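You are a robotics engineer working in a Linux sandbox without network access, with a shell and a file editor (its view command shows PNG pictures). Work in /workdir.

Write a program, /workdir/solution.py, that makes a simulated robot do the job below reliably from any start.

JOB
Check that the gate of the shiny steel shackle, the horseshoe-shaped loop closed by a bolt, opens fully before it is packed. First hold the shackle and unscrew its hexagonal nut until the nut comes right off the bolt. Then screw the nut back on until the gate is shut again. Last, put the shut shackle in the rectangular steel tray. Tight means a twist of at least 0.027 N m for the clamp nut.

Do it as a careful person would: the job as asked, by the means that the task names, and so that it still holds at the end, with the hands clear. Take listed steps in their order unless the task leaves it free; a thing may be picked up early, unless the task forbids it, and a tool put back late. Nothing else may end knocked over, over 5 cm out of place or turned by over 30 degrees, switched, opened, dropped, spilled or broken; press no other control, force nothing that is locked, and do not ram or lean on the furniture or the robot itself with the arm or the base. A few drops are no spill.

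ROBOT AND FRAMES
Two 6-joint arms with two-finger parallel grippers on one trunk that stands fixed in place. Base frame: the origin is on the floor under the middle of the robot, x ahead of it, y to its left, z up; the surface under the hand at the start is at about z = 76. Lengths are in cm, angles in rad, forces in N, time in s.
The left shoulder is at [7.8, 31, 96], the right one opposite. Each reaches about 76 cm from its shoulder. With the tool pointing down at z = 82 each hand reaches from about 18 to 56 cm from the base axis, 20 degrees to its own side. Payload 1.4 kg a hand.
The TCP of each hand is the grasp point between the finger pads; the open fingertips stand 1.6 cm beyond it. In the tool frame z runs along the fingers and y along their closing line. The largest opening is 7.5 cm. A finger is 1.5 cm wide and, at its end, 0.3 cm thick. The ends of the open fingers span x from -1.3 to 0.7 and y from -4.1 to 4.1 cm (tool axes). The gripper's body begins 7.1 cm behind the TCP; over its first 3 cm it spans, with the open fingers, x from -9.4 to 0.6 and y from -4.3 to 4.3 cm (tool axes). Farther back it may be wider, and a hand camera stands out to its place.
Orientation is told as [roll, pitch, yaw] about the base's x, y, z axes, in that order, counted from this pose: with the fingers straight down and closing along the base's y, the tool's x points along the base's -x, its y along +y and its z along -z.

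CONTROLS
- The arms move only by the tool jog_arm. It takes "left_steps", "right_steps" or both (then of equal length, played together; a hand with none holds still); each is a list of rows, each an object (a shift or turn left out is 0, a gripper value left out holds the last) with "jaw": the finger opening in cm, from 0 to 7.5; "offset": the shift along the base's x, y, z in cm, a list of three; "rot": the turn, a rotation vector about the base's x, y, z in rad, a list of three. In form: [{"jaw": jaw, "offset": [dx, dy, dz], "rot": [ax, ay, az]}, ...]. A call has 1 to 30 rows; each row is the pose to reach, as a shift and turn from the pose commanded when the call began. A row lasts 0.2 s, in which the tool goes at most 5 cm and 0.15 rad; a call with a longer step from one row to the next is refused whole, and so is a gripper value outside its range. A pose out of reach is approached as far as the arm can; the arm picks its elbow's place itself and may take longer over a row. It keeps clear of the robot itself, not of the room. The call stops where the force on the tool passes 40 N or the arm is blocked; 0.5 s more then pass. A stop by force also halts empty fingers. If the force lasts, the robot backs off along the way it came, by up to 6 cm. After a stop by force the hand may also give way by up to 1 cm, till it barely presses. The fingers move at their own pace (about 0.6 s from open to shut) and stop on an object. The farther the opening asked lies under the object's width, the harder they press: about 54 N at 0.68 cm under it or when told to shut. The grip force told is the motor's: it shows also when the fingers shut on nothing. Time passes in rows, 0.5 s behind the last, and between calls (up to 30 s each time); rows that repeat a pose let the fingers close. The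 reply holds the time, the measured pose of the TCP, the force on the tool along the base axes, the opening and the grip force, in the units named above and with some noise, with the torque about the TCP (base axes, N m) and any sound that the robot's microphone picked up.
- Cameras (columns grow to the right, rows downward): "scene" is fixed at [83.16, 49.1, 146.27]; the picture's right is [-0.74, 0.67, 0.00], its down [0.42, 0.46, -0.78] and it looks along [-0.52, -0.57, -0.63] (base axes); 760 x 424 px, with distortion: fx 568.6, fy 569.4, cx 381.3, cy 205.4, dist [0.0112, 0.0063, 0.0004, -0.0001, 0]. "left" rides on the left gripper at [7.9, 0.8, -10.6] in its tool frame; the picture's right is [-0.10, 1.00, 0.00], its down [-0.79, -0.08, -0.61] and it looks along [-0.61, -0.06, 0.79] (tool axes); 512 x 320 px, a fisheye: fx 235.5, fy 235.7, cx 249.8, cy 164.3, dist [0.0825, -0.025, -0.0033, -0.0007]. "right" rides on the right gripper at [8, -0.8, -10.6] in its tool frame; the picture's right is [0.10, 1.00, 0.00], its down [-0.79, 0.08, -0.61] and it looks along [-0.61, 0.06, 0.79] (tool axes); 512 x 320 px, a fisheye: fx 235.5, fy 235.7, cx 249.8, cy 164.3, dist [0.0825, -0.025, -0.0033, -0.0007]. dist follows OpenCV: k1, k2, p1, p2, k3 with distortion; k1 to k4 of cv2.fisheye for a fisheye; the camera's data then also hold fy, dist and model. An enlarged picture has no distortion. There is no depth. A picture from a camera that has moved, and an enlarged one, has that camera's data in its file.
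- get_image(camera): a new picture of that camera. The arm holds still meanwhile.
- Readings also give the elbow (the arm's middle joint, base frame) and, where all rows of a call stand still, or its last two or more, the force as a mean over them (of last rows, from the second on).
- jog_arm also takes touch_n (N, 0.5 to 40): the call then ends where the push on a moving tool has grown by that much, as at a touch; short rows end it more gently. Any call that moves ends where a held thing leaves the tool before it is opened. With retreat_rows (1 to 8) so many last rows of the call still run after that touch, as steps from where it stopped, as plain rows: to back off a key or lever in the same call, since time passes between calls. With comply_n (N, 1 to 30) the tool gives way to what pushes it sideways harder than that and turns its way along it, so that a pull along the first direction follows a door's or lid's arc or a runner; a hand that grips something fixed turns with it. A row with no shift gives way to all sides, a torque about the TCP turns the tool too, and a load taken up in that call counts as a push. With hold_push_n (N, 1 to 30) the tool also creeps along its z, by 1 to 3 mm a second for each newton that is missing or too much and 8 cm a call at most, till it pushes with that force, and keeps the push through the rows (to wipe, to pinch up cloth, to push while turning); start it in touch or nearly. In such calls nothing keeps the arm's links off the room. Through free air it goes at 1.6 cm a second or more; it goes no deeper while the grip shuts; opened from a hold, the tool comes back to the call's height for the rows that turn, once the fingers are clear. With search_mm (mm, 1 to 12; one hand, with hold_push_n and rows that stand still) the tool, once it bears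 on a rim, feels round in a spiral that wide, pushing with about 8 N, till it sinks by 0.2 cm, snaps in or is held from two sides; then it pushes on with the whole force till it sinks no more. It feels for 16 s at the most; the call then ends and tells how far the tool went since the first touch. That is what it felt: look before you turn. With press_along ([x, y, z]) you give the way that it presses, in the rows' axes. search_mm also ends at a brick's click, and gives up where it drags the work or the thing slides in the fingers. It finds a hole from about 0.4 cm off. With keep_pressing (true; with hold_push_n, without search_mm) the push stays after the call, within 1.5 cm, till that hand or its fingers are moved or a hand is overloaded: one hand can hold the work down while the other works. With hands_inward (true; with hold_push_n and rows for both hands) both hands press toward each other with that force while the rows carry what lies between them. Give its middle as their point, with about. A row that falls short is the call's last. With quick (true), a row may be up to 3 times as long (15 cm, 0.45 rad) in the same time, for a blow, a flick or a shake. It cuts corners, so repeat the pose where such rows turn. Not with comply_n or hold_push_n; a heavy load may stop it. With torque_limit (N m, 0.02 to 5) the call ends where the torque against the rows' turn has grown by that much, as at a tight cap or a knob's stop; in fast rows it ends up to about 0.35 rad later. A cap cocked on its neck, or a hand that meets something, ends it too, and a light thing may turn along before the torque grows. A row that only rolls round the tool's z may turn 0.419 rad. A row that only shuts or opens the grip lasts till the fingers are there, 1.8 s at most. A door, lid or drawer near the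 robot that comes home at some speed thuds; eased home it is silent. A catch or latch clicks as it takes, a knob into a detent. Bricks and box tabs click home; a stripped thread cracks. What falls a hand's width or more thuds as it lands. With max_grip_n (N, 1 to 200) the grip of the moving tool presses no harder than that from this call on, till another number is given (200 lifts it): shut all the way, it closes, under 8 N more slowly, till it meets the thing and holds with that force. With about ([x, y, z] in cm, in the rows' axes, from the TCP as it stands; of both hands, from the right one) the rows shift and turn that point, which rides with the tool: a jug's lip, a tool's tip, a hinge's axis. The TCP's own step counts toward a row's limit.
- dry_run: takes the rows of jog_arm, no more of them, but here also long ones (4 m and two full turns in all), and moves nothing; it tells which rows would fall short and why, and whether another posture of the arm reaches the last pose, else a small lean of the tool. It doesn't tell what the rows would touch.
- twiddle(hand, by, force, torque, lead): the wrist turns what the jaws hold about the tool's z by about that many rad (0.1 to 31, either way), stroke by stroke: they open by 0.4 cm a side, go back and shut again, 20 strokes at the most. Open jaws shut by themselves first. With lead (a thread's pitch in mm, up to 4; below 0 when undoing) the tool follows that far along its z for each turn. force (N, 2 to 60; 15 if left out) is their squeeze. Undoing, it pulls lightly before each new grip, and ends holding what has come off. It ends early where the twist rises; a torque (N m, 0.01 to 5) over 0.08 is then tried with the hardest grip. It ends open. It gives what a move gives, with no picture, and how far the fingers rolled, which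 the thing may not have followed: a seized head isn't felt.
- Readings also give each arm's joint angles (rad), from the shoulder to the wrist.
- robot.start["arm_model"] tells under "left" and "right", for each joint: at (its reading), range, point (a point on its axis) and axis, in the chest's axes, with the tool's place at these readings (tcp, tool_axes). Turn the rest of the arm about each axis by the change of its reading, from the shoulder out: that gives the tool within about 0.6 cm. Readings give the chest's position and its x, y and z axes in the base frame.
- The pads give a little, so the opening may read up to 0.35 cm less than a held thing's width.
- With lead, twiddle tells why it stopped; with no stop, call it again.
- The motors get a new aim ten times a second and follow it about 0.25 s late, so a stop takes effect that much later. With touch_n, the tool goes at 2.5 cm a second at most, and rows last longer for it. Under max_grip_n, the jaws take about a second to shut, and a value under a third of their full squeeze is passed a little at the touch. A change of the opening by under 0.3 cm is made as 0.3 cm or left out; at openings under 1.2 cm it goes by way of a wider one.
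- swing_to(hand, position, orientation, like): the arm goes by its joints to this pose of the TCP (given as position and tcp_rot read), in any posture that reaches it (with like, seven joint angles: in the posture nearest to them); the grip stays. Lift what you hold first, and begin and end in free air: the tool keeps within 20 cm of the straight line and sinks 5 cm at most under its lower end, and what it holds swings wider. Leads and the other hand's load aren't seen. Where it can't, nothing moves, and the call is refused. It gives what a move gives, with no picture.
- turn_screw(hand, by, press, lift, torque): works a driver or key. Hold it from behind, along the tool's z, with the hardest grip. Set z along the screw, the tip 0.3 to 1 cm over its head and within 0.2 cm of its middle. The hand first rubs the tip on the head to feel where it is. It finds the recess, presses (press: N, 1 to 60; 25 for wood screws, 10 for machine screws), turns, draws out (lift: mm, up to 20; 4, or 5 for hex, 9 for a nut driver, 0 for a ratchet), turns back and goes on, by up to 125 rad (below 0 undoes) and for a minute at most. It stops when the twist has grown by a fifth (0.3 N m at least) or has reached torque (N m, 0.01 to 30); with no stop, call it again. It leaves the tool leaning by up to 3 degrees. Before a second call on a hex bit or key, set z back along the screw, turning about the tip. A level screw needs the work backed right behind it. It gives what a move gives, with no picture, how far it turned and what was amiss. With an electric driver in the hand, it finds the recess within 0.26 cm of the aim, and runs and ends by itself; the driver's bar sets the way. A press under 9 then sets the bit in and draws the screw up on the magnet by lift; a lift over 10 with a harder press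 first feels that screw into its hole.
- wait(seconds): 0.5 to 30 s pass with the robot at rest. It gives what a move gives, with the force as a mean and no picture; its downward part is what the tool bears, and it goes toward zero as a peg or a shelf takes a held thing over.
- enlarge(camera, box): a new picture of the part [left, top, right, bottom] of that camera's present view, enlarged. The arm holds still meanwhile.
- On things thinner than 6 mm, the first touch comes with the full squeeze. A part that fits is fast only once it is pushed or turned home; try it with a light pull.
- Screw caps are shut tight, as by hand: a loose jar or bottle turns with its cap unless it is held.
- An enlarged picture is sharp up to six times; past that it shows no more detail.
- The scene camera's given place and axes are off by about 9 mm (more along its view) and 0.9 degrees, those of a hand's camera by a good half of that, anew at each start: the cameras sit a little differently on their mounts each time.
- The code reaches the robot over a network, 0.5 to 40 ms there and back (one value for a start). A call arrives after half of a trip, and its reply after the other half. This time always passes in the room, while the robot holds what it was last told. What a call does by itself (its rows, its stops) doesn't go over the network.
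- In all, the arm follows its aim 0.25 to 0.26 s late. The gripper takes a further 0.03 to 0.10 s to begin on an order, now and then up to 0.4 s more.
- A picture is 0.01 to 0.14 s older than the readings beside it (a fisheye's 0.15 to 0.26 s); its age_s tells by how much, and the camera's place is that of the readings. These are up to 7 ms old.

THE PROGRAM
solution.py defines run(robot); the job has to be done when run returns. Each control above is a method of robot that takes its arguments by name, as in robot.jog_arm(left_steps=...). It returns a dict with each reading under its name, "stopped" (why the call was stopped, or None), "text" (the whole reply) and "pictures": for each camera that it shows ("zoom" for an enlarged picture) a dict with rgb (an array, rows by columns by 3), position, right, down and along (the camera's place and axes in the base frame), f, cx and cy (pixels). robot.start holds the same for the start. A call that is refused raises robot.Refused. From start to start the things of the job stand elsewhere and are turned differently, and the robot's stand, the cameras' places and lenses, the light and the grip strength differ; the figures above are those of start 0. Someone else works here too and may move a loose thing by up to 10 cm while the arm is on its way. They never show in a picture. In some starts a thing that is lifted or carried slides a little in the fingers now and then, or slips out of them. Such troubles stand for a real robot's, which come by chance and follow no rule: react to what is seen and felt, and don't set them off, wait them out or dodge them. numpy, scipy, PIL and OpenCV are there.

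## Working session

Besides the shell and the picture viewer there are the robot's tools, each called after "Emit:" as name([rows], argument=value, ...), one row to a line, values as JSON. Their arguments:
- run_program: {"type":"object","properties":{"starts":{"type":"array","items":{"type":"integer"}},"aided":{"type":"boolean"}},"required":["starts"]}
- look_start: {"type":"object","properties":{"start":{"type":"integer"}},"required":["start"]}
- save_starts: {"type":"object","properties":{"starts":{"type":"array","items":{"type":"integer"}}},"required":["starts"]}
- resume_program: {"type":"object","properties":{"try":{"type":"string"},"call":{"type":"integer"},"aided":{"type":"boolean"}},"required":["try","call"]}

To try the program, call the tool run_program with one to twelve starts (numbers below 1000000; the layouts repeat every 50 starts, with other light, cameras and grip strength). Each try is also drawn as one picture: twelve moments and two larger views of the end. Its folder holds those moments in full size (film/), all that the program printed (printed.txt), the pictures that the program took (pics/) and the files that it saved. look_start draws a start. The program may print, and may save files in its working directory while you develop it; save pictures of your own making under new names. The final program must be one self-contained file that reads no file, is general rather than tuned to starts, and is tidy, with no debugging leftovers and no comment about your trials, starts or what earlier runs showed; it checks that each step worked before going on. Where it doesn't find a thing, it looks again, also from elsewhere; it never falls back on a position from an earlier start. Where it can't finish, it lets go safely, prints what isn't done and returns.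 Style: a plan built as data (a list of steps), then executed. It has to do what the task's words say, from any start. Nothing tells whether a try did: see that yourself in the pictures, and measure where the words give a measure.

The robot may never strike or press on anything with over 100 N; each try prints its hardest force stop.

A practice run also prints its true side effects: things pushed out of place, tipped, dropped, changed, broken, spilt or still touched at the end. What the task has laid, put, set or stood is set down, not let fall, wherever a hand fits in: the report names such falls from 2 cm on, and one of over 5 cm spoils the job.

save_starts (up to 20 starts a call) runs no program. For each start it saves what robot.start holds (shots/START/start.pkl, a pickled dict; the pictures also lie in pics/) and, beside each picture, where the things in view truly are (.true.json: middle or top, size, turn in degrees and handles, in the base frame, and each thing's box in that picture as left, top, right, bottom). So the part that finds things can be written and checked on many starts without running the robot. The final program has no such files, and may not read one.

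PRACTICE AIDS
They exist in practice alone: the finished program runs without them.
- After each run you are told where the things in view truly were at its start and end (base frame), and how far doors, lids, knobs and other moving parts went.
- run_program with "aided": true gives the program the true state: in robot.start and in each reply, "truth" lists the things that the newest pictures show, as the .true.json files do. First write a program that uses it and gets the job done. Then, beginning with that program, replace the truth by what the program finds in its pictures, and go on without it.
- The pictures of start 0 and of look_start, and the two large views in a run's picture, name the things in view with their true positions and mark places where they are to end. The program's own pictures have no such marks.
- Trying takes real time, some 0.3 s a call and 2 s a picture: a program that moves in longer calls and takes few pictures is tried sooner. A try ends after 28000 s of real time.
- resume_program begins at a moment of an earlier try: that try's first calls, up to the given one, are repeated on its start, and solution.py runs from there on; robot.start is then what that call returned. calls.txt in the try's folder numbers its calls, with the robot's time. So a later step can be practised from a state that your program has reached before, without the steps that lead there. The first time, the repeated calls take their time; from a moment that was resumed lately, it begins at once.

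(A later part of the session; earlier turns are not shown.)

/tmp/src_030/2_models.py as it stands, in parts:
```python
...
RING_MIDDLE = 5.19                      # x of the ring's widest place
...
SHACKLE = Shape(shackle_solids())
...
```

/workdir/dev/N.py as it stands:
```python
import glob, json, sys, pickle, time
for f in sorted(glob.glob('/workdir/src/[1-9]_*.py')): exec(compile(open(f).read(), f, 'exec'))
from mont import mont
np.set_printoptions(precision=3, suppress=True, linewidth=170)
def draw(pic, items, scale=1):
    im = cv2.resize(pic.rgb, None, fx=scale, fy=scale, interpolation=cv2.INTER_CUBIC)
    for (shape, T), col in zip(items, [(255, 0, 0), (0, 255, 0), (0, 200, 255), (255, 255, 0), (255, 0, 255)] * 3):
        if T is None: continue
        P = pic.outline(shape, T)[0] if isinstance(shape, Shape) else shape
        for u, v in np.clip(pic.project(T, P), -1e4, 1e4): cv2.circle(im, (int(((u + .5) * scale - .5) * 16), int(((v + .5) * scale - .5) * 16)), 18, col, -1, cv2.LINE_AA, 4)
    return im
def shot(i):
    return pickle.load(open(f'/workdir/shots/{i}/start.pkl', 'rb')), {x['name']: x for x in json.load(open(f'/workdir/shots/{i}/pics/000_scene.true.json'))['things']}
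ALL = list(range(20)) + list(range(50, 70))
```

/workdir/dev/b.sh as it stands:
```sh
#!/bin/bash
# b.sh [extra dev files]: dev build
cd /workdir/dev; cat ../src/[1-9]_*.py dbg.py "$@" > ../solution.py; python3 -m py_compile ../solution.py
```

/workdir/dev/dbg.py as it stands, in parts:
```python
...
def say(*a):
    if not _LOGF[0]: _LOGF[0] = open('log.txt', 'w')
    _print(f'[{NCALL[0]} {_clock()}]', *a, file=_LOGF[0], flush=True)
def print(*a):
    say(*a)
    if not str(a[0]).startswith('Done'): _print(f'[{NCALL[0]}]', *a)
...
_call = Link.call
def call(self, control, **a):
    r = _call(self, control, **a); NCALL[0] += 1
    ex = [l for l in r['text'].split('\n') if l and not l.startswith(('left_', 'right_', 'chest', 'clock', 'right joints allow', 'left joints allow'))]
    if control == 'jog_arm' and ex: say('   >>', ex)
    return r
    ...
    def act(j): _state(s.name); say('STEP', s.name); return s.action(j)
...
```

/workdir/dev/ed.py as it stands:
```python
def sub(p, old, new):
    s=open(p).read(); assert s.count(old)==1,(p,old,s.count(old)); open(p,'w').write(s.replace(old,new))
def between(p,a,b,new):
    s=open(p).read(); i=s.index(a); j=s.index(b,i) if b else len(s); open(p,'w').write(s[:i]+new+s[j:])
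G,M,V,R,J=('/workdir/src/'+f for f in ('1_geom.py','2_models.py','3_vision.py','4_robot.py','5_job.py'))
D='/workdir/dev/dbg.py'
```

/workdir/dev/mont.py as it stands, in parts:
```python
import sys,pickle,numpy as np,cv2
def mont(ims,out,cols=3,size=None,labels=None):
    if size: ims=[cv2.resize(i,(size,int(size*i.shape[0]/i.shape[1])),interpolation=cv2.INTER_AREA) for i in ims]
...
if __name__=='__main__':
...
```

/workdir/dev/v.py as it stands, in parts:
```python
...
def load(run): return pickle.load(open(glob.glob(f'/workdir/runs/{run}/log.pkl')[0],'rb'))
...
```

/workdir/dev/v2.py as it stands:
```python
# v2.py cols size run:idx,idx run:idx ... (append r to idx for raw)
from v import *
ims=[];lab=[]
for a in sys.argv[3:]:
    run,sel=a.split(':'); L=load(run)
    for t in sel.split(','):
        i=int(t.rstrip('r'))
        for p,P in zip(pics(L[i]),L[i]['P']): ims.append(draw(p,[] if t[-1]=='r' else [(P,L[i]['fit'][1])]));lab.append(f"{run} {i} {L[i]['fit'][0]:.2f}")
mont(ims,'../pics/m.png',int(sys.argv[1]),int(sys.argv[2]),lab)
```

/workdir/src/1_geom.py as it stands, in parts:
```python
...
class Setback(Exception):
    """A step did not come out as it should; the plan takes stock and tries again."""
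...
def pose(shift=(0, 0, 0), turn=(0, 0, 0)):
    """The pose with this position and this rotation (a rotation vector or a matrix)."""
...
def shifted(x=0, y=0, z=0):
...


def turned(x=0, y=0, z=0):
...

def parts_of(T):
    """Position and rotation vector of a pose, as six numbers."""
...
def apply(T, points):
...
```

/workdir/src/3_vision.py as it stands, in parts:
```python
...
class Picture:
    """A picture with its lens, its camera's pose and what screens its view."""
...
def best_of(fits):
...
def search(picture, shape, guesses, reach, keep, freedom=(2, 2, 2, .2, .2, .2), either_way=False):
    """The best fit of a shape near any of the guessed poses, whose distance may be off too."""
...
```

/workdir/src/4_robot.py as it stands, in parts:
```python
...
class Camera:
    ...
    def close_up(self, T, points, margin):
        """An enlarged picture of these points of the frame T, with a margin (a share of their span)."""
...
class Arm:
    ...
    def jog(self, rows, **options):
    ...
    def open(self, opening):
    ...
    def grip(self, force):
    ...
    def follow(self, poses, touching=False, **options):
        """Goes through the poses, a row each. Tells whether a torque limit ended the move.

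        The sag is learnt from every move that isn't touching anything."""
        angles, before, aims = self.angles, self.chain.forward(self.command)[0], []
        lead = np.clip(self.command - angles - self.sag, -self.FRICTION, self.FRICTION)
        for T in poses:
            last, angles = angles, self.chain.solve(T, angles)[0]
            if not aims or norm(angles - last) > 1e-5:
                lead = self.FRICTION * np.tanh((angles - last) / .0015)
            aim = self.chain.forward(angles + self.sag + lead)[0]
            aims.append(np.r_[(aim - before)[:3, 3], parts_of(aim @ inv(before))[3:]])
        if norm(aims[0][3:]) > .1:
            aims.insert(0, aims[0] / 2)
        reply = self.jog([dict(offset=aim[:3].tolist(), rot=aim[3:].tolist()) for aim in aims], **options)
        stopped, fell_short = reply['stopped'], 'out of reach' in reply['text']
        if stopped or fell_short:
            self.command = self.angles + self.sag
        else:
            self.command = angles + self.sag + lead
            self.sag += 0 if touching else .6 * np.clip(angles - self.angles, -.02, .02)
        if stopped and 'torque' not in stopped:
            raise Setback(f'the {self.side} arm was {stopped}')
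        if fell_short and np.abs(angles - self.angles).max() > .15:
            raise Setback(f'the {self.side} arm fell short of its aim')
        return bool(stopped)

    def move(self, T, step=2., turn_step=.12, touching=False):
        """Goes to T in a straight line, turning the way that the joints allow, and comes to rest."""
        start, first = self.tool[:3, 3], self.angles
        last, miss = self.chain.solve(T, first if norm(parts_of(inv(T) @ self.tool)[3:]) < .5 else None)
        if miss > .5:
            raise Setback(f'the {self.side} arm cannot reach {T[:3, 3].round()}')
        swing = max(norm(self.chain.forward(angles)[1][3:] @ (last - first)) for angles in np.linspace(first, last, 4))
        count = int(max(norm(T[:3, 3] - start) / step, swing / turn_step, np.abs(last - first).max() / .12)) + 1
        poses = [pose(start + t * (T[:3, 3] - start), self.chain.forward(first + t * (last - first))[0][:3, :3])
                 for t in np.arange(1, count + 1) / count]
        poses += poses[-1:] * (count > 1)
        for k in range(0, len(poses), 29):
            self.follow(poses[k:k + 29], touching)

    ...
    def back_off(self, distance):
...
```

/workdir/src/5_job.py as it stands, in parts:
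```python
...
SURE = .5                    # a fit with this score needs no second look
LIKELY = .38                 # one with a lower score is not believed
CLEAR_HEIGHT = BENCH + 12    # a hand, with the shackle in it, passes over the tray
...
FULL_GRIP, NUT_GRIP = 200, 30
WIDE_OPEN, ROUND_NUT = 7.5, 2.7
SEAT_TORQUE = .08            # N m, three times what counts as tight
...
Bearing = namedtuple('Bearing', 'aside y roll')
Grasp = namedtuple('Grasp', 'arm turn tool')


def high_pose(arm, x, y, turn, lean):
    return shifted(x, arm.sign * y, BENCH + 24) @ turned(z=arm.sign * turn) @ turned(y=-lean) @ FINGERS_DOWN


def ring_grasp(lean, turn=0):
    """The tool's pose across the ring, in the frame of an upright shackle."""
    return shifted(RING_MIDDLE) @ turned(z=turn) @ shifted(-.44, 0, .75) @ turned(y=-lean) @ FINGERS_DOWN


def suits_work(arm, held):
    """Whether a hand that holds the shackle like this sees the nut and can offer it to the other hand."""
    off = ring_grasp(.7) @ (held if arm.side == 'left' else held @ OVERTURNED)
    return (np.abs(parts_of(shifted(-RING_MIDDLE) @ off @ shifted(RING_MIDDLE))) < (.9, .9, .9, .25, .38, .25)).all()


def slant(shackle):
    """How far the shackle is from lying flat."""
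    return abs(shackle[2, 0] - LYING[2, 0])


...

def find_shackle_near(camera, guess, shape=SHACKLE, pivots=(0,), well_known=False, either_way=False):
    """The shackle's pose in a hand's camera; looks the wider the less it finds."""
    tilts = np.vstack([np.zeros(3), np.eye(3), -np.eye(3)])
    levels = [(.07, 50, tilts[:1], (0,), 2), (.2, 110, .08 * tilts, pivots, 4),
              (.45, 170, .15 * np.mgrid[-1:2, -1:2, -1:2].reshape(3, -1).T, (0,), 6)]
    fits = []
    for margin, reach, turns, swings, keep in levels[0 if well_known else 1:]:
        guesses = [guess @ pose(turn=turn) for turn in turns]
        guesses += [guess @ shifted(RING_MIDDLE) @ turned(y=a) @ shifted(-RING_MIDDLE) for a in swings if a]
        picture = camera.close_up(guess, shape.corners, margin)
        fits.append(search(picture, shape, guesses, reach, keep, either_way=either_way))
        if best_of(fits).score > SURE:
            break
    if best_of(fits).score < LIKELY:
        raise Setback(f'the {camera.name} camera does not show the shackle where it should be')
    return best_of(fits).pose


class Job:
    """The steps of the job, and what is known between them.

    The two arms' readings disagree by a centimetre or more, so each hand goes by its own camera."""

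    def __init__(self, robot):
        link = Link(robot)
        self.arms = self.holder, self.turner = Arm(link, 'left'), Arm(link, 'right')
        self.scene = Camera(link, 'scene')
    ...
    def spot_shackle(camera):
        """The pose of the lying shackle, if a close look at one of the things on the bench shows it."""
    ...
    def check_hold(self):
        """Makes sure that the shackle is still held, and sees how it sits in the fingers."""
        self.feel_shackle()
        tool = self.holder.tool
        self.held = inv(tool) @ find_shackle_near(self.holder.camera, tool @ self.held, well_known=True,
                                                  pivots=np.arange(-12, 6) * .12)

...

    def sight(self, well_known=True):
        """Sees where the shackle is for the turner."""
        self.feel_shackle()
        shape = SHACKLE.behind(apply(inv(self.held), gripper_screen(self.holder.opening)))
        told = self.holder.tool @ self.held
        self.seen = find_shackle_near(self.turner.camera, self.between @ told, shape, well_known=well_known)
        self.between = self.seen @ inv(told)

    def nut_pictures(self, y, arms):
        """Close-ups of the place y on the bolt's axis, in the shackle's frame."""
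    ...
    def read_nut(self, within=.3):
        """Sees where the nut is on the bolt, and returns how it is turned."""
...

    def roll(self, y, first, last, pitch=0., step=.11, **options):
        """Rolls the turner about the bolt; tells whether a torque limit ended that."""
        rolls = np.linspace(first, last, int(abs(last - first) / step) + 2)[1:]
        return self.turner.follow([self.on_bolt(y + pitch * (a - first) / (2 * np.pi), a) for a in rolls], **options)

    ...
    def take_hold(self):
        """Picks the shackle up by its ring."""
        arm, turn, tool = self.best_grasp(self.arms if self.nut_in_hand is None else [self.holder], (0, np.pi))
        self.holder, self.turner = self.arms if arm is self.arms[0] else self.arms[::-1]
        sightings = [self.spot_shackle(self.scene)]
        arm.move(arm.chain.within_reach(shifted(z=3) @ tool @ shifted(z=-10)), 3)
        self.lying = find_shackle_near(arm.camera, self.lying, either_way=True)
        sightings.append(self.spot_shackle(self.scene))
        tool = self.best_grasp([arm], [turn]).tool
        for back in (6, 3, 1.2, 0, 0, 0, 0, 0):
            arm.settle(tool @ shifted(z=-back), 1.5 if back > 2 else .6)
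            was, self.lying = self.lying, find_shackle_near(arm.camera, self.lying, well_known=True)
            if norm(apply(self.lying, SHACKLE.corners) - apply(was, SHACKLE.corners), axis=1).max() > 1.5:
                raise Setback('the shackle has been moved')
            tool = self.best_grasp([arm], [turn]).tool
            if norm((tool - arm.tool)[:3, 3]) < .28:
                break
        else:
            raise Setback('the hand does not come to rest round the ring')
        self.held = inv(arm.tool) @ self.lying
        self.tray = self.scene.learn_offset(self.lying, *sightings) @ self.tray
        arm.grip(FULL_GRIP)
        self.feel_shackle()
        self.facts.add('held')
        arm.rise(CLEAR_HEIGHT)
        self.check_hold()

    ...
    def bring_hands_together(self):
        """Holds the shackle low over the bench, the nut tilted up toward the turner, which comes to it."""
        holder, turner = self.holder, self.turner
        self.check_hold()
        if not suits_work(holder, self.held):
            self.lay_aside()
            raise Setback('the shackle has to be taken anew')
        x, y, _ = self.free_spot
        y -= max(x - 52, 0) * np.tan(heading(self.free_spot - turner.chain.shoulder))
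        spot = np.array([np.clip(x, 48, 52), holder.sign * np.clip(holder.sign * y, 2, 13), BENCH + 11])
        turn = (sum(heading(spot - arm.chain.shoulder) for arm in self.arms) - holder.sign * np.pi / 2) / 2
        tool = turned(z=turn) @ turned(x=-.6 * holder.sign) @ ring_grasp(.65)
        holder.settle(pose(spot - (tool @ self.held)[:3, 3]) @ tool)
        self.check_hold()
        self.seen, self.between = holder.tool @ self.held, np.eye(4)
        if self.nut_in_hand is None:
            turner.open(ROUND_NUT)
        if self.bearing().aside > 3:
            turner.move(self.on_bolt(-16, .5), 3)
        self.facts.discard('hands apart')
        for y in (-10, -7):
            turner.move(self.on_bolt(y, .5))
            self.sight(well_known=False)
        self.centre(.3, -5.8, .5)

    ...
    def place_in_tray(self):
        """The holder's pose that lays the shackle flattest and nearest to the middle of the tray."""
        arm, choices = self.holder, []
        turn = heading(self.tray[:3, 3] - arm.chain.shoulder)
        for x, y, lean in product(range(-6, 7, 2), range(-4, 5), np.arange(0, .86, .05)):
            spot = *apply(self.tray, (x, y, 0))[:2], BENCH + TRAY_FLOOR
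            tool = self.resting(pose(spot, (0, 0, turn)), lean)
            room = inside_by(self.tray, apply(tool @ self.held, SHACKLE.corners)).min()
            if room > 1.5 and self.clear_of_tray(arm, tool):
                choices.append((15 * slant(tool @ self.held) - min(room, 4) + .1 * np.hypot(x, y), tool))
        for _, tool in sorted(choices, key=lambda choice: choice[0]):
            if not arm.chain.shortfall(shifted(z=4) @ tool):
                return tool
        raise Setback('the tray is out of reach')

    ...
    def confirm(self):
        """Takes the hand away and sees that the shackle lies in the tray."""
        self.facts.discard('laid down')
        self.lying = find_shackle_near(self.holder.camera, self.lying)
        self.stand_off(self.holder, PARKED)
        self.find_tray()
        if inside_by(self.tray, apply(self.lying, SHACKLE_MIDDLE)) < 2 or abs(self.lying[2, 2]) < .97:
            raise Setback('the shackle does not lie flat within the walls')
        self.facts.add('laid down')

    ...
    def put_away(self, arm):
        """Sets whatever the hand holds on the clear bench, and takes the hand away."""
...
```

```bash
cd /workdir/dev; python3 - <<'E'
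from ed import *
sub(J,"WIDE_OPEN, ROUND_NUT = 7.5, 2.7","WIDE_OPEN, ROUND_NUT = 7.5, 3.2")
between(J,"def suits_work","def slant",'''def suits_work(arm, held):
    """Whether a hand that holds the shackle like this has a good grip and can offer the nut to the other hand."""
    ring, bolt = apply(held, [(RING_MIDDLE, 0, 0), (0, 0, 0)])
    return arm.sign * held[1, 1] > .96 and norm(ring - (0, 0, .7)) < 1.1 and bolt[0] > 0 and bolt[2] > -3.8


''')
sub(J,"""        self.between = self.seen @ inv(told)

""","""        if norm(parts_of(inv(told) @ self.seen) / np.repeat((7, .4), 3)) > 1:
            raise Setback('the two hands disagree on where the shackle is')
        self.between = self.seen @ inv(told)

""")
sub(J,"""        sightings = [self.spot_shackle(self.scene)]
""","""        sightings = [self.spot_shackle(self.scene)]
        arm.open(WIDE_OPEN)
""")
sub(J,"np.arange(0, .86, .05)):","np.arange(-.5, .86, .05)):")
E
cat > x10.py <<'E'
# forced troubles, chosen by the start's own readings: TROUBLE list index by hash
def _loosen(j, rows=1):
    h = j.holder; say('TROUBLE loosen', rows)
    h.jog([dict(jaw=0)] * 2, max_grip_n=rows); h.jog([dict()] * 3); h.jog([dict(jaw=0)] * 2, max_grip_n=200)
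def _drop(j): say('TROUBLE drop'); j.holder.open(7); j.holder.grip(200)
_count = Counter()
def hook(name, nth, act):
    f = getattr(Job, name)
    @functools.wraps(f)
    def g(self, *a, **k):
        _count[name, nth] += 1
        if _count[name, nth] == nth: act(self)
        return f(self, *a, **k)
    setattr(Job, name, g)
E
cat > x11.py <<'E'
PLAN = [s for s in PLAN if s.gives not in ('nut loose', 'gate opened', 'nut on', 'nut down')]
def exp(j):
    j.turner.back_off(4)
    for n in (12, 8, 5, 3, 2, 1):
        _loosen(j, n); j.check_hold()
PLAN = [s._replace(action=exp) if s.gives == 'nut tight' else s for s in PLAN]
E
./b.sh x10.py x11.py
```

```text
(no output)
```

Emit:
run_program(starts=[2])

```text
start 2: the program ran to its end; ended at 208 s after 109 calls; force stops 0; side effects: gate clamp is still touched; picture: runs/039_start2/film.png
truly, at the start (base frame, cm): gate clamp middle [57.1, 2.6, 77.4], turned 0.0 degrees; steel tray middle [40.0, -14.9, 78.0], turned -113.0 degrees; rusty plate middle [46.9, -44.4, 76.1], turned -135.0 degrees; scrap plate middle [53.3, -38.0, 76.1], turned -135.0 degrees; angle iron middle [59.4, -32.4, 77.7], turned 126.0 degrees; clamp nut middle [53.8, 0.4, 77.6], turned 0.0 degrees; stone chip middle [63.0, -30.4, 76.8], turned -104.0 degrees; stone chip middle [64.6, -27.0, 76.7], turned -78.0 degrees; stone chip middle [65.5, -33.4, 76.5], turned -125.0 degrees; stone chip middle [67.2, -27.3, 76.4], turned -62.0 degrees; stone chip middle [67.4, -30.8, 76.3], turned -29.0 degrees; stone chip middle [68.6, -35.3, 76.4], turned -41.0 degrees; cement flake middle [59.8, -49.2, 76.1], turned -5.0 degrees; stone chip middle [70.9, -22.1, 76.3], turned -170.0 degrees; stone chip middle [70.4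, -30.9, 76.3], turned -46.0 degrees; cement flake middle [58.4, -51.3, 76.2], turned -32.0 degrees
truly, at the end (base frame, cm): gate clamp middle [58.5, 8.7, 80.9], turned -48.0 degrees; steel tray middle [40.0, -14.9, 78.0], turned -113.0 degrees; clamp nut middle [57.0, 7.4, 77.5], turned -48.0 degrees; rusty plate middle [46.9, -44.4, 76.1], turned -135.0 degrees; scrap plate middle [53.3, -38.0, 76.1], turned -135.0 degrees; stone chip middle [87.2, 0.0, 76.3], turned 24.0 degrees; sheet offcut middle [88.7, 3.5, 76.1], turned -135.0 degrees; stone chip middle [75.5, -17.8, 76.4], turned 155.0 degrees; cement flake middle [50.6, -54.7, 76.2], turned -16.0 degrees; angle iron middle [59.4, -32.4, 77.7], turned 126.0 degrees; stone chip middle [70.9, -22.1, 76.3], turned -170.0 degrees; stone chip middle [89.7, -0.9, 76.4], turned -77.0 degrees; cement flake middle [58.4, -51.3, 76.2], turned -32.0 degrees; cement flake middle [59.8, -49.2, 76.1], turned -5.0 degrees; stone chip middle [64.6, -27.0, 76.7], turned -78.0 degrees; stone chip middle [92.9, 2.2, 76.6], turned -46.0 degrees
[76] Could not tighten the nut: the left camera does not show the shackle where it should be.
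[81] Could not bring the free hand to the nut: the left camera does not show the shackle where it should be.
[84] Could not bring the free hand to the nut: the left camera does not show the shackle where it should be.
[87] Could not bring the free hand to the nut: the left camera does not show the shackle where it should be.
[90] Could not bring the free hand to the nut: the left camera does not show the shackle where it should be.
[93] Could not bring the free hand to the nut: the left camera does not show the shackle where it should be.
[96] Could not bring the free hand to the nut: the left camera does not show the shackle where it should be.
[99] Could not bring the free hand to the nut: the left camera does not show the shackle where it should be.
[102] Could not bring the free hand to the nut: the left camera does not show the shackle where it should be.
[108] Not done: bring the free hand to the nut; tighten the nut; lay the shackle in the tray; see that it lies in the tray.
[108] real 379 cpu 130
```

```bash
cd /workdir/dev; grep -E "TROUBLE|HELD|LOWER|Could|confirm" ../runs/039_start2/log.txt | cut -c1-210
```

```text
[42 67.6]   HELD [-0.046 -0.002  0.02   0.004 -0.003 -0.009] 5.62 52.5
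[43 67.6]   HELD [-0.046 -0.002  0.02   0.004 -0.003 -0.009] 5.62 52.5
[48 73.1]   HELD [-0.049  0.     0.021  0.004 -0.003 -0.009] 5.62 51.8
[58 86.6] TROUBLE loosen 12
[62 89.6]   HELD [-0.049 -0.     0.02   0.004 -0.004 -0.009] 5.62 49.3
[62 89.6] TROUBLE loosen 8
[66 93.3]   HELD [-0.049 -0.001  0.02   0.004 -0.005 -0.009] 5.62 48.8
[66 93.3] TROUBLE loosen 5
[70 96.5]   HELD [-0.049  0.001  0.017  0.004 -0.023 -0.009] 5.62 48.8
[70 96.5] TROUBLE loosen 3
[76 99.7] Could not tighten the nut: the left camera does not show the shackle where it should be.
[81 114.1] Could not bring the free hand to the nut: the left camera does not show the shackle where it should be.
[84 114.1] Could not bring the free hand to the nut: the left camera does not show the shackle where it should be.
[87 114.1] Could not bring the free hand to the nut: the left camera does not show the shackle where it should be.
[90 114.1] Could not bring the free hand to the nut: the left camera does not show the shackle where it should be.
[93 114.1] Could not bring the free hand to the nut: the left camera does not show the shackle where it should be.
[96 114.1] Could not bring the free hand to the nut: the left camera does not show the shackle where it should be.
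[99 114.1] Could not bring the free hand to the nut: the left camera does not show the shackle where it should be.
[102 114.1] Could not bring the free hand to the nut: the left camera does not show the shackle where it should be.
[107 206.5]   LOWER 8.0:-0.48/-2 6.5:0.45/-1 5.0:1.37/3 4.0:2.27/8
```

```bash
cd /workdir/dev; grep -E "check_hold" ../runs/039_start2/log.txt | sed -n '7,12p' | cut -c1-210; python3 v2.py 3 420 039_start2:$(grep -E "check_hold" ../runs/039_start2/log.txt | sed -n '7,12p' | grep -o '#[0-9]*' | tr -d '#' | paste -sd,)
```

```text
[74 99.7]   #22 check_hold 50 0.25 d [ 0.137 -0.251 -0.067 -0.009 -0.028  0.005]
[75 99.7]   #23 check_hold 110 0.28 d [ 4.257  0.815 -5.446  0.107 -1.254 -0.045]
[76 99.7]   #24 check_hold 170 0.34 d [ 1.269  0.115  0.074  0.017 -0.169  0.139]
[79 114.1]   #25 bring_hands_together/check_hold 50 0.26 d [ 0.146 -0.26  -0.074 -0.013 -0.029  0.007]
[80 114.1]   #26 bring_hands_together/check_hold 110 0.28 d [ 4.312  0.797 -5.452  0.175 -1.194 -0.011]
[81 114.1]   #27 bring_hands_together/check_hold 170 0.33 d [ 3.066  0.161  2.751  0.127 -0.098  0.262]
```

View /workdir/pics/m.png

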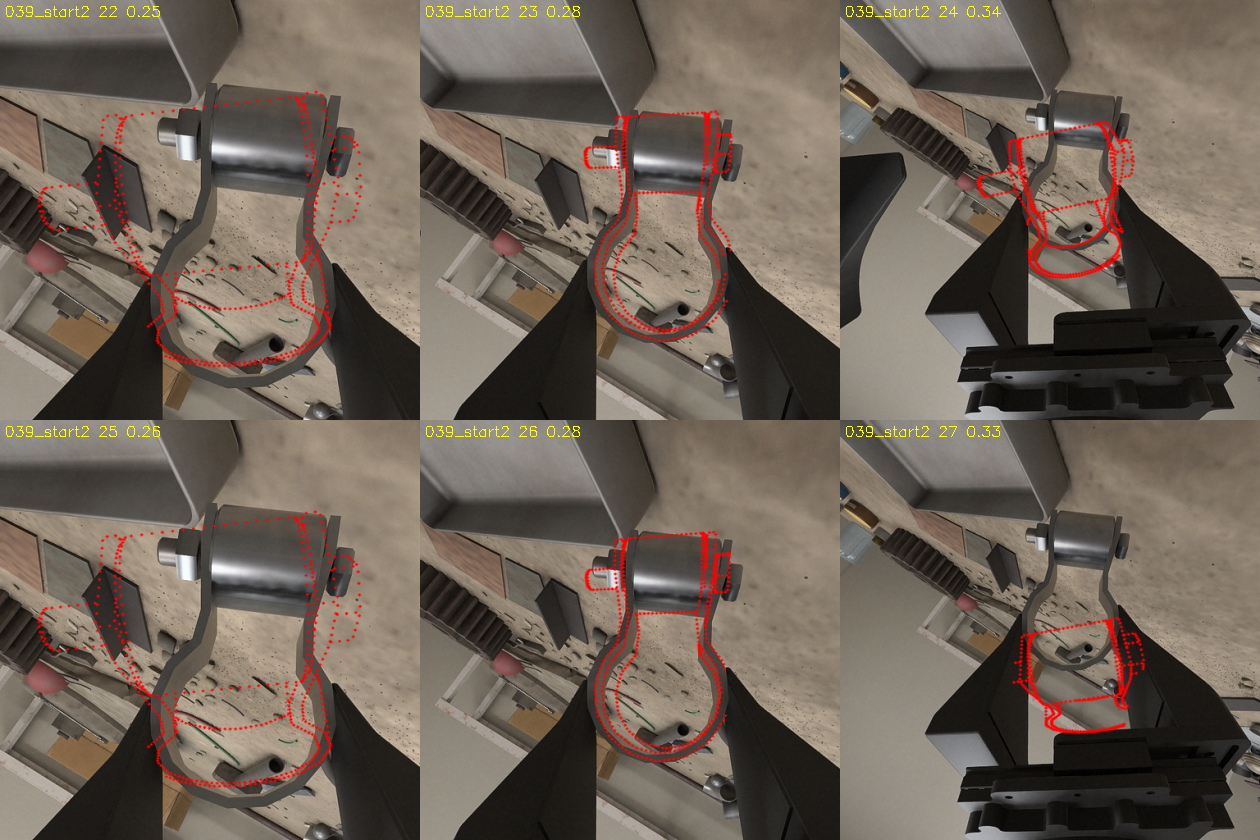

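```bash
cd /workdir/dev; tail -5 ../runs/039_start2/log.txt | cut -c1-250; tail -4 ../runs/039_start2/calls.txt; cat > t40.py <<'E'
from N import *
L=pickle.load(open('../runs/039_start2/log.pkl','rb')); L2=pickle.load(open('../runs/036_start101/log.pkl','rb'))
def unpack(p): return Picture({**p['data'],'rgb':cv2.imdecode(p['data']['rgb'],1)},p['camera'],p['screens'])
ims=[]
for e in (L[23],L[26],L2[111]):
  pic=unpack(e['pics'][0]); g=e['guess']
  for step,tw,reach,keep in ((.15,(-.2,0,.2),40,8),(.2,(-.2,0,.2),50,6),(.15,(-.3,-.15,0,.15,.3),40,6)):
    ch=[shifted(RING_MIDDLE)@turned(y=a)@turned(z=c)@turned(x=b)@shifted(-RING_MIDDLE) for a in np.arange(-1.8,.7,step) for c in tw for b in ((0,) if len(tw)>3 else tw)]
    t=time.time(); f=search(pic,SHACKLE,[g@c for c in ch],reach,keep); print(len(ch),round(time.time()-t,1),round(f.score,2),parts_of(shifted(-RING_MIDDLE)@inv(g)@f.pose@shifted(RING_MIDDLE)))
E
python3 t40.py
```

```text
[102 114.1] Could not bring the free hand to the nut: the left camera does not show the shackle where it should be.
[107 206.5]   LOWER 8.0:-0.48/-2 6.5:0.45/-1 5.0:1.37/3 4.0:2.27/8
[108 208.3]    >> ["left hand out of reach, approached as far as the arm can: row 1 (row 1: the arm can't take that pose from this posture; short by 0.0 cm and 0.052 rad)"]
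[108 208.3] Not done: bring the free hand to the nut; tighten the nut; lay the shackle in the tray; see that it lies in the tray.
[108 208.3] real 379 cpu 130
105 203.1 s jog_arm
106 203.9 s jog_arm
107 206.5 s jog_arm
108 208.3 s jog_arm
153 3.0 0.78 [ 0.421  0.047 -0.355  0.144 -1.263 -0.188]
117 3.0 0.78 [ 0.421  0.047 -0.355  0.144 -1.263 -0.188]
85 1.8 0.78 [ 0.42   0.047 -0.354  0.144 -1.263 -0.188]
153 3.1 0.78 [ 0.42   0.046 -0.354  0.145 -1.263 -0.188]
117 3.2 0.78 [ 0.42   0.046 -0.354  0.145 -1.263 -0.188]
85 1.8 0.78 [ 0.42   0.046 -0.354  0.145 -1.263 -0.188]
153 3.2 0.82 [ 0.282  0.001  0.051  0.002 -0.483 -0.008]
117 3.2 0.82 [ 0.282  0.001  0.051  0.002 -0.483 -0.008]
85 1.8 0.82 [ 0.282  0.001  0.051  0.002 -0.483 -0.008]
```

```bash
cd /workdir/dev; python3 - <<'E'
from ed import *
between(J,"def find_shackle_near","class Job",'''def find_shackle_near(camera, guess, searches, shape=SHACKLE, either_way=False):
    """The shackle's pose in a hand's camera; goes through the searches till one is sure of it."""
    fits = []
    for margin, reach, keep, changes in searches:
        picture = camera.close_up(guess, shape.corners, margin)
        fits.append(search(picture, shape, [guess @ change for change in changes], reach, keep, either_way=either_way))
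        if best_of(fits).score > SURE:
            break
    if best_of(fits).score < LIKELY:
        raise Setback(f'the {camera.name} camera does not show the shackle where it should be')
    return best_of(fits).pose


''')
sub(J,"""Grasp = namedtuple('Grasp', 'arm turn tool')
""","""Grasp = namedtuple('Grasp', 'arm turn tool')
Search = namedtuple('Search', 'margin reach keep changes')

# Ways to look for the shackle round a guess: the last is for one that has swung between the fingers.
CLOSE = Search(.07, 50, 2, [np.eye(4)])
WIDER = Search(.2, 110, 4, [pose(turn=.08 * tilt) for tilt in (np.zeros(3), *np.eye(3), *-np.eye(3))])
WIDEST = Search(.45, 170, 6, [pose(turn=tilt) for tilt in product((0, -.15, .15), repeat=3)])
SWUNG = Search(.2, 50, 8, [shifted(RING_MIDDLE) @ turned(y=y) @ turned(x=x, z=z) @ shifted(-RING_MIDDLE)
                           for y, x, z in product(np.arange(-12, 6) * .15, (0, -.2, .2), (0, -.2, .2))])
""")
sub(J,"""find_shackle_near(self.holder.camera, tool @ self.held, well_known=True,
                                                  pivots=np.arange(-12, 6) * .12)""","find_shackle_near(self.holder.camera, tool @ self.held, (CLOSE, SWUNG, WIDEST))")
sub(J,"def sight(self, well_known=True):","def sight(self, searches=(CLOSE, WIDER)):")
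sub(J,"self.between @ told, shape, well_known=well_known)","self.between @ told, searches, shape)")
sub(J,"find_shackle_near(arm.camera, self.lying, either_way=True)","find_shackle_near(arm.camera, self.lying, (WIDER, WIDEST), either_way=True)")
sub(J,"find_shackle_near(arm.camera, self.lying, well_known=True)","find_shackle_near(arm.camera, self.lying, (CLOSE, WIDER))")
sub(J,"self.sight(well_known=False)","self.sight((WIDER, WIDEST))")
sub(J,"find_shackle_near(self.holder.camera, self.lying)","find_shackle_near(self.holder.camera, self.lying, (WIDER, SWUNG, WIDEST))")
sub(J,"LIKELY = .38 ","LIKELY = .42 ")
sub(D,"    r = _call(self, control, **a); NCALL[0] += 1\n","""    try: r = _call(self, control, **a); NCALL[0] += 1
    except Setback as e: print('REFUSED', e, str(a)[:400]); raise
""")
E
cat > x12.py <<'E'
RESUME = ('039_start2', 99)
def exp(j):
    j.put_away(j.holder); raise SystemExit
PLAN = [PLAN[0]._replace(action=exp, gives='x', needed_for='x', tries=1)]
E
./b.sh x12.py
```

```text
(no output)
```

Emit:
resume_program(try="039_start2", call=99)

```text
start 2: the program ran to its end; ended at 194 s after 12 calls; force stops 0; side effects: gate clamp is still touched; picture: runs/040_start2/film.png
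truly, at the start (base frame, cm): gate clamp middle [57.1, 2.6, 77.4], turned 0.0 degrees; steel tray middle [40.0, -14.9, 78.0], turned -113.0 degrees; rusty plate middle [46.9, -44.4, 76.1], turned -135.0 degrees; scrap plate middle [53.3, -38.0, 76.1], turned -135.0 degrees; angle iron middle [59.4, -32.4, 77.7], turned 126.0 degrees; clamp nut middle [53.8, 0.4, 77.6], turned 0.0 degrees; stone chip middle [63.0, -30.4, 76.8], turned -104.0 degrees; stone chip middle [64.6, -27.0, 76.7], turned -78.0 degrees; stone chip middle [65.5, -33.4, 76.5], turned -125.0 degrees; stone chip middle [67.2, -27.3, 76.4], turned -62.0 degrees; stone chip middle [67.4, -30.8, 76.3], turned -29.0 degrees; stone chip middle [68.6, -35.3, 76.4], turned -41.0 degrees; cement flake middle [59.8, -49.2, 76.1], turned -5.0 degrees; stone chip middle [70.9, -22.1, 76.3], turned -170.0 degrees; stone chip middle [70.4, -30.9, 76.3], turned -46.0 degrees; cement flake middle [58.4, -51.3, 76.2], turned -32.0 degrees
truly, at the end (base frame, cm): gate clamp middle [58.4, 8.7, 80.9], turned -51.0 degrees; steel tray middle [40.0, -14.9, 78.0], turned -113.0 degrees; clamp nut middle [56.9, 7.4, 77.4], turned -51.0 degrees; rusty plate middle [46.9, -44.4, 76.1], turned -135.0 degrees; scrap plate middle [53.3, -38.0, 76.1], turned -135.0 degrees; stone chip middle [87.2, 0.0, 76.3], turned 24.0 degrees; sheet offcut middle [88.7, 3.5, 76.1], turned -135.0 degrees; stone chip middle [75.5, -17.8, 76.4], turned 155.0 degrees; cement flake middle [50.6, -54.7, 76.2], turned -16.0 degrees; angle iron middle [59.4, -32.4, 77.7], turned 126.0 degrees; stone chip middle [70.9, -22.1, 76.3], turned -170.0 degrees; stone chip middle [89.7, -0.9, 76.4], turned -77.0 degrees; cement flake middle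 [58.4, -51.3, 76.2], turned -32.0 degrees; cement flake middle [59.8, -49.2, 76.1], turned -5.0 degrees; stone chip middle [64.6, -27.0, 76.7], turned -78.0 degrees; stone chip middle [92.9, 2.2, 76.6], turned -46.0 degrees
[105] REFUSED jog_arm was refused (row 1 steps farther than a row can; nothing moved) {'left_steps': [{'offset': [1.2965821606781063, -0.6267144493583601, 5.026638238455519], 'rot': [-0.03952003409691345, -0.07179971723794008, -0.0029119496543154604]}, {'offset': [1.2796001040718679, -0.6194963667173354, 6.200621924477161], 'rot': [-0.039524423092409944, -0.07180992740857904, -0.002911910804166442]}, {'offset': [1.2623444057166395, -0.6121445439015076, 7.374345044553664], 'rot': [-
[105] Could not find the tray: jog_arm was refused (row 1 steps farther than a row can; nothing moved).
[107] REFUSED jog_arm was refused (row 1 steps farther than a row can; nothing moved) {'left_steps': [{'offset': [1.306550401040461, -0.6266583178884346, 5.026741269165896], 'rot': [-0.039518767511323154, -0.07180142330691339, -0.0029121202094654027]}, {'offset': [1.289567776485491, -0.6194420982711648, 6.200722405106902], 'rot': [-0.03952298209493647, -0.07181113818538065, -0.002912126381465944]}, {'offset': [1.272311660969116, -0.612091832987268, 7.374443054453877], 'rot': [-0.03
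[108] REFUSED jog_arm was refused (row 1 steps farther than a row can; nothing moved) {'left_steps': [{'offset': [1.306550401040461, -0.6266583178884346, 5.026741269165896], 'rot': [-0.039518767511323154, -0.07180142330691339, -0.0029121202094654027]}, {'offset': [1.289567776485491, -0.6194420982711648, 6.200722405106902], 'rot': [-0.03952298209493647, -0.07181113818538065, -0.002912126381465944]}, {'offset': [1.272311660969116, -0.612091832987268, 7.374443054453877], 'rot': [-0.03
[108] Not done: find the tray.
[108] real 14 cpu 0
```

```bash
cd /workdir/dev; python3 - <<'E'
from ed import *
sub(R,"""        if norm(aims[0][3:]) > .1:
            aims.insert(0, aims[0] / 2)
""","""        run_up = min(int(max(norm(aims[0][:3]) / 4.5, norm(aims[0][3:]) / .13)), 3)
        aims[:1] = np.linspace(0, aims[0], run_up + 2)[1:]
""")
sub(R,"""range(0, len(poses), 29):
            self.follow(poses[k:k + 29], touching)""","""range(0, len(poses), 27):
            self.follow(poses[k:k + 27], touching)""")
sub(J,"pitch=0., step=.11,","pitch=0., step=.12,")
E
cat > x10.py <<'E'
# forced troubles, chosen by the try's folder name
import os
def _loosen(j, n=3, rows=3):
    h = j.holder; say('TROUBLE loosen', n)
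    h.jog([dict(jaw=0)] * 2, max_grip_n=n); h.jog([dict()] * rows); h.jog([dict(jaw=0)] * 2, max_grip_n=200)
def _drop(j): say('TROUBLE drop'); j.holder.open(7.4); j.holder.jog([dict()] * 3); j.holder.grip(200)
def _dropnut(j): say('TROUBLE drop nut'); j.turner.open(3); j.turner.jog([dict()] * 3); j.turner.grip(30)
_count = Counter()
def hook(name, nth, act):
    f = getattr(Job, name)
    @functools.wraps(f)
    def g(self, *a, **k):
        _count[name, nth] += 1
        if _count[name, nth] == nth: act(self)
        return f(self, *a, **k)
    setattr(Job, name, g)
def short():
    PLAN[:] = [s for s in PLAN if s.gives not in ('nut loose', 'gate opened', 'nut on', 'nut down')]
    PLAN[:] = [s._replace(action=lambda j: j.read_nut()) if s.gives == 'nut tight' else s for s in PLAN]
print('cwd', os.getcwd())
E
cat > x11.py <<'E'
short(); hook('read_nut', 1, _loosen)
E
./b.sh x10.py x11.py
```

```text
(no output)
```

Emit:
run_program(starts=[2])

```text
start 2: the program ran to its end; ended at 122 s after 92 calls; force stops 0; side effects: none; picture: runs/041_start2/film.png
truly, at the start (base frame, cm): gate clamp middle [57.1, 2.6, 77.4], turned 0.0 degrees; steel tray middle [40.0, -14.9, 78.0], turned -113.0 degrees; rusty plate middle [46.9, -44.4, 76.1], turned -135.0 degrees; scrap plate middle [53.3, -38.0, 76.1], turned -135.0 degrees; angle iron middle [59.4, -32.4, 77.7], turned 126.0 degrees; clamp nut middle [53.8, 0.4, 77.6], turned 0.0 degrees; stone chip middle [63.0, -30.4, 76.8], turned -104.0 degrees; stone chip middle [64.6, -27.0, 76.7], turned -78.0 degrees; stone chip middle [65.5, -33.4, 76.5], turned -125.0 degrees; stone chip middle [67.2, -27.3, 76.4], turned -62.0 degrees; stone chip middle [67.4, -30.8, 76.3], turned -29.0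 degrees; stone chip middle [68.6, -35.3, 76.4], turned -41.0 degrees; cement flake middle [59.8, -49.2, 76.1], turned -5.0 degrees; stone chip middle [70.9, -22.1, 76.3], turned -170.0 degrees; stone chip middle [70.4, -30.9, 76.3], turned -46.0 degrees; cement flake middle [58.4, -51.3, 76.2], turned -32.0 degrees
truly, at the end (base frame, cm): gate clamp middle [40.5, -14.8, 77.8], turned -55.0 degrees; steel tray middle [40.0, -14.9, 78.0], turned -114.0 degrees; rusty plate middle [46.9, -44.4, 76.1], turned -135.0 degrees; scrap plate middle [53.3, -38.0, 76.1], turned -135.0 degrees; clamp nut middle [36.9, -13.3, 78.0], turned -55.0 degrees; angle iron middle [59.4, -32.4, 77.7], turned 126.0 degrees; cement flake middle [58.4, -51.3, 76.2], turned -32.0 degrees; cement flake middle [59.8, -49.2, 76.1], turned -5.0 degrees; cement flake middle [56.1, -56.7, 76.2], turned 3.0 degrees; stone chip middle [63.0, -30.4, 76.8], turned -104.0 degrees; stone chip middle [64.1, -46.7, 76.4], turned -112.0 degrees; stone chip middle [65.5, -33.4, 76.5], turned -125.0 degrees; stone chip middle [64.6, -27.0, 76.7], turned -78.0 degrees; polish tin middle [21.9, -70.0, 77.4], turned -135.0 degrees; cement flake middle [60.2, -58.1, 76.2], turned -10.0 degrees; cement flake middle [64.2, -53.4, 76.2], turned -57.0 degrees
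[0] cwd /workdir/runs/041_start2
[92] real 161 cpu 35
```

```bash
cd /workdir/dev; grep -E "TROUBLE|HELD|LOWER|Could|confirm|NUT" ../runs/041_start2/log.txt | cut -c1-210
```

```text
[51 67.7]   HELD [-0.188 -0.004 -0.323  0.003  0.007 -0.004] 5.6 52.2
[52 67.7]   HELD [-0.19  -0.001 -0.322  0.003  0.007 -0.004] 5.6 52.2
[55 71.3]   HELD [-0.191 -0.001 -0.322  0.003  0.006 -0.004] 5.6 51.9
[63 81.5] TROUBLE loosen 3
[67 84.6]   HELD [-0.188 -0.002 -0.326  0.002 -0.015 -0.005] 5.61 48.1
[68 84.6]   #21 NUT 0.49 [ 0.003 -2.6    0.004  0.     0.011  0.   ]
[71 91.1]   HELD [-0.187 -0.002 -0.326  0.002 -0.016 -0.005] 5.61 48.4
[74 95.0]   HELD [-0.189  0.    -0.326  0.003 -0.015 -0.004] 5.61 48.2
[87 111.4]   LOWER 8.0:-0.85/-2 6.5:0.96/-1 5.0:-0.26/-1 4.0:0.10/-1 3.4:0.33/-2 2.8:0.03/-1 2.2:0.07/-1 1.6:0.09/-1 1.0:-0.05/-0 0.4:0.32/-0 -0.2:0.86/2 -0.8:1.43/5
[90 117.1]   #26 confirm 110 0.68 d [ 0.374 -0.028  0.266 -0.022 -0.001 -0.003]
```

```bash
cd /workdir/dev; sed -i "/^print('cwd'/d" x10.py; cat >> x10.py <<'E'
K = int(os.getcwd().split('start')[-1])
def _swing(j): _loosen(j, 1)
E
cat > x11.py <<'E'
T_ = {200: ('grip_nut', 1, _swing), 201: ('read_nut', 3, _swing), 202: ('slip_nut_on', 1, _swing), 203: ('check_hold', 1, _drop), 204: ('sight', 2, _drop),
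      205: ('roll', 3, _drop), 206: ('slip_nut_on', 1, _drop), 207: ('place_in_tray', 2, _drop), 208: ('read_nut', 16, _drop), 210: ('slip_nut_on', 1, _dropnut),
      211: ('place_in_tray', 1, _swing), 212: ('sight', 3, _drop)}
hook(*T_[K])
if K in (203, 204, 207, 211, 212): short()
E
./b.sh x10.py x11.py
```

```text
(no output)
```

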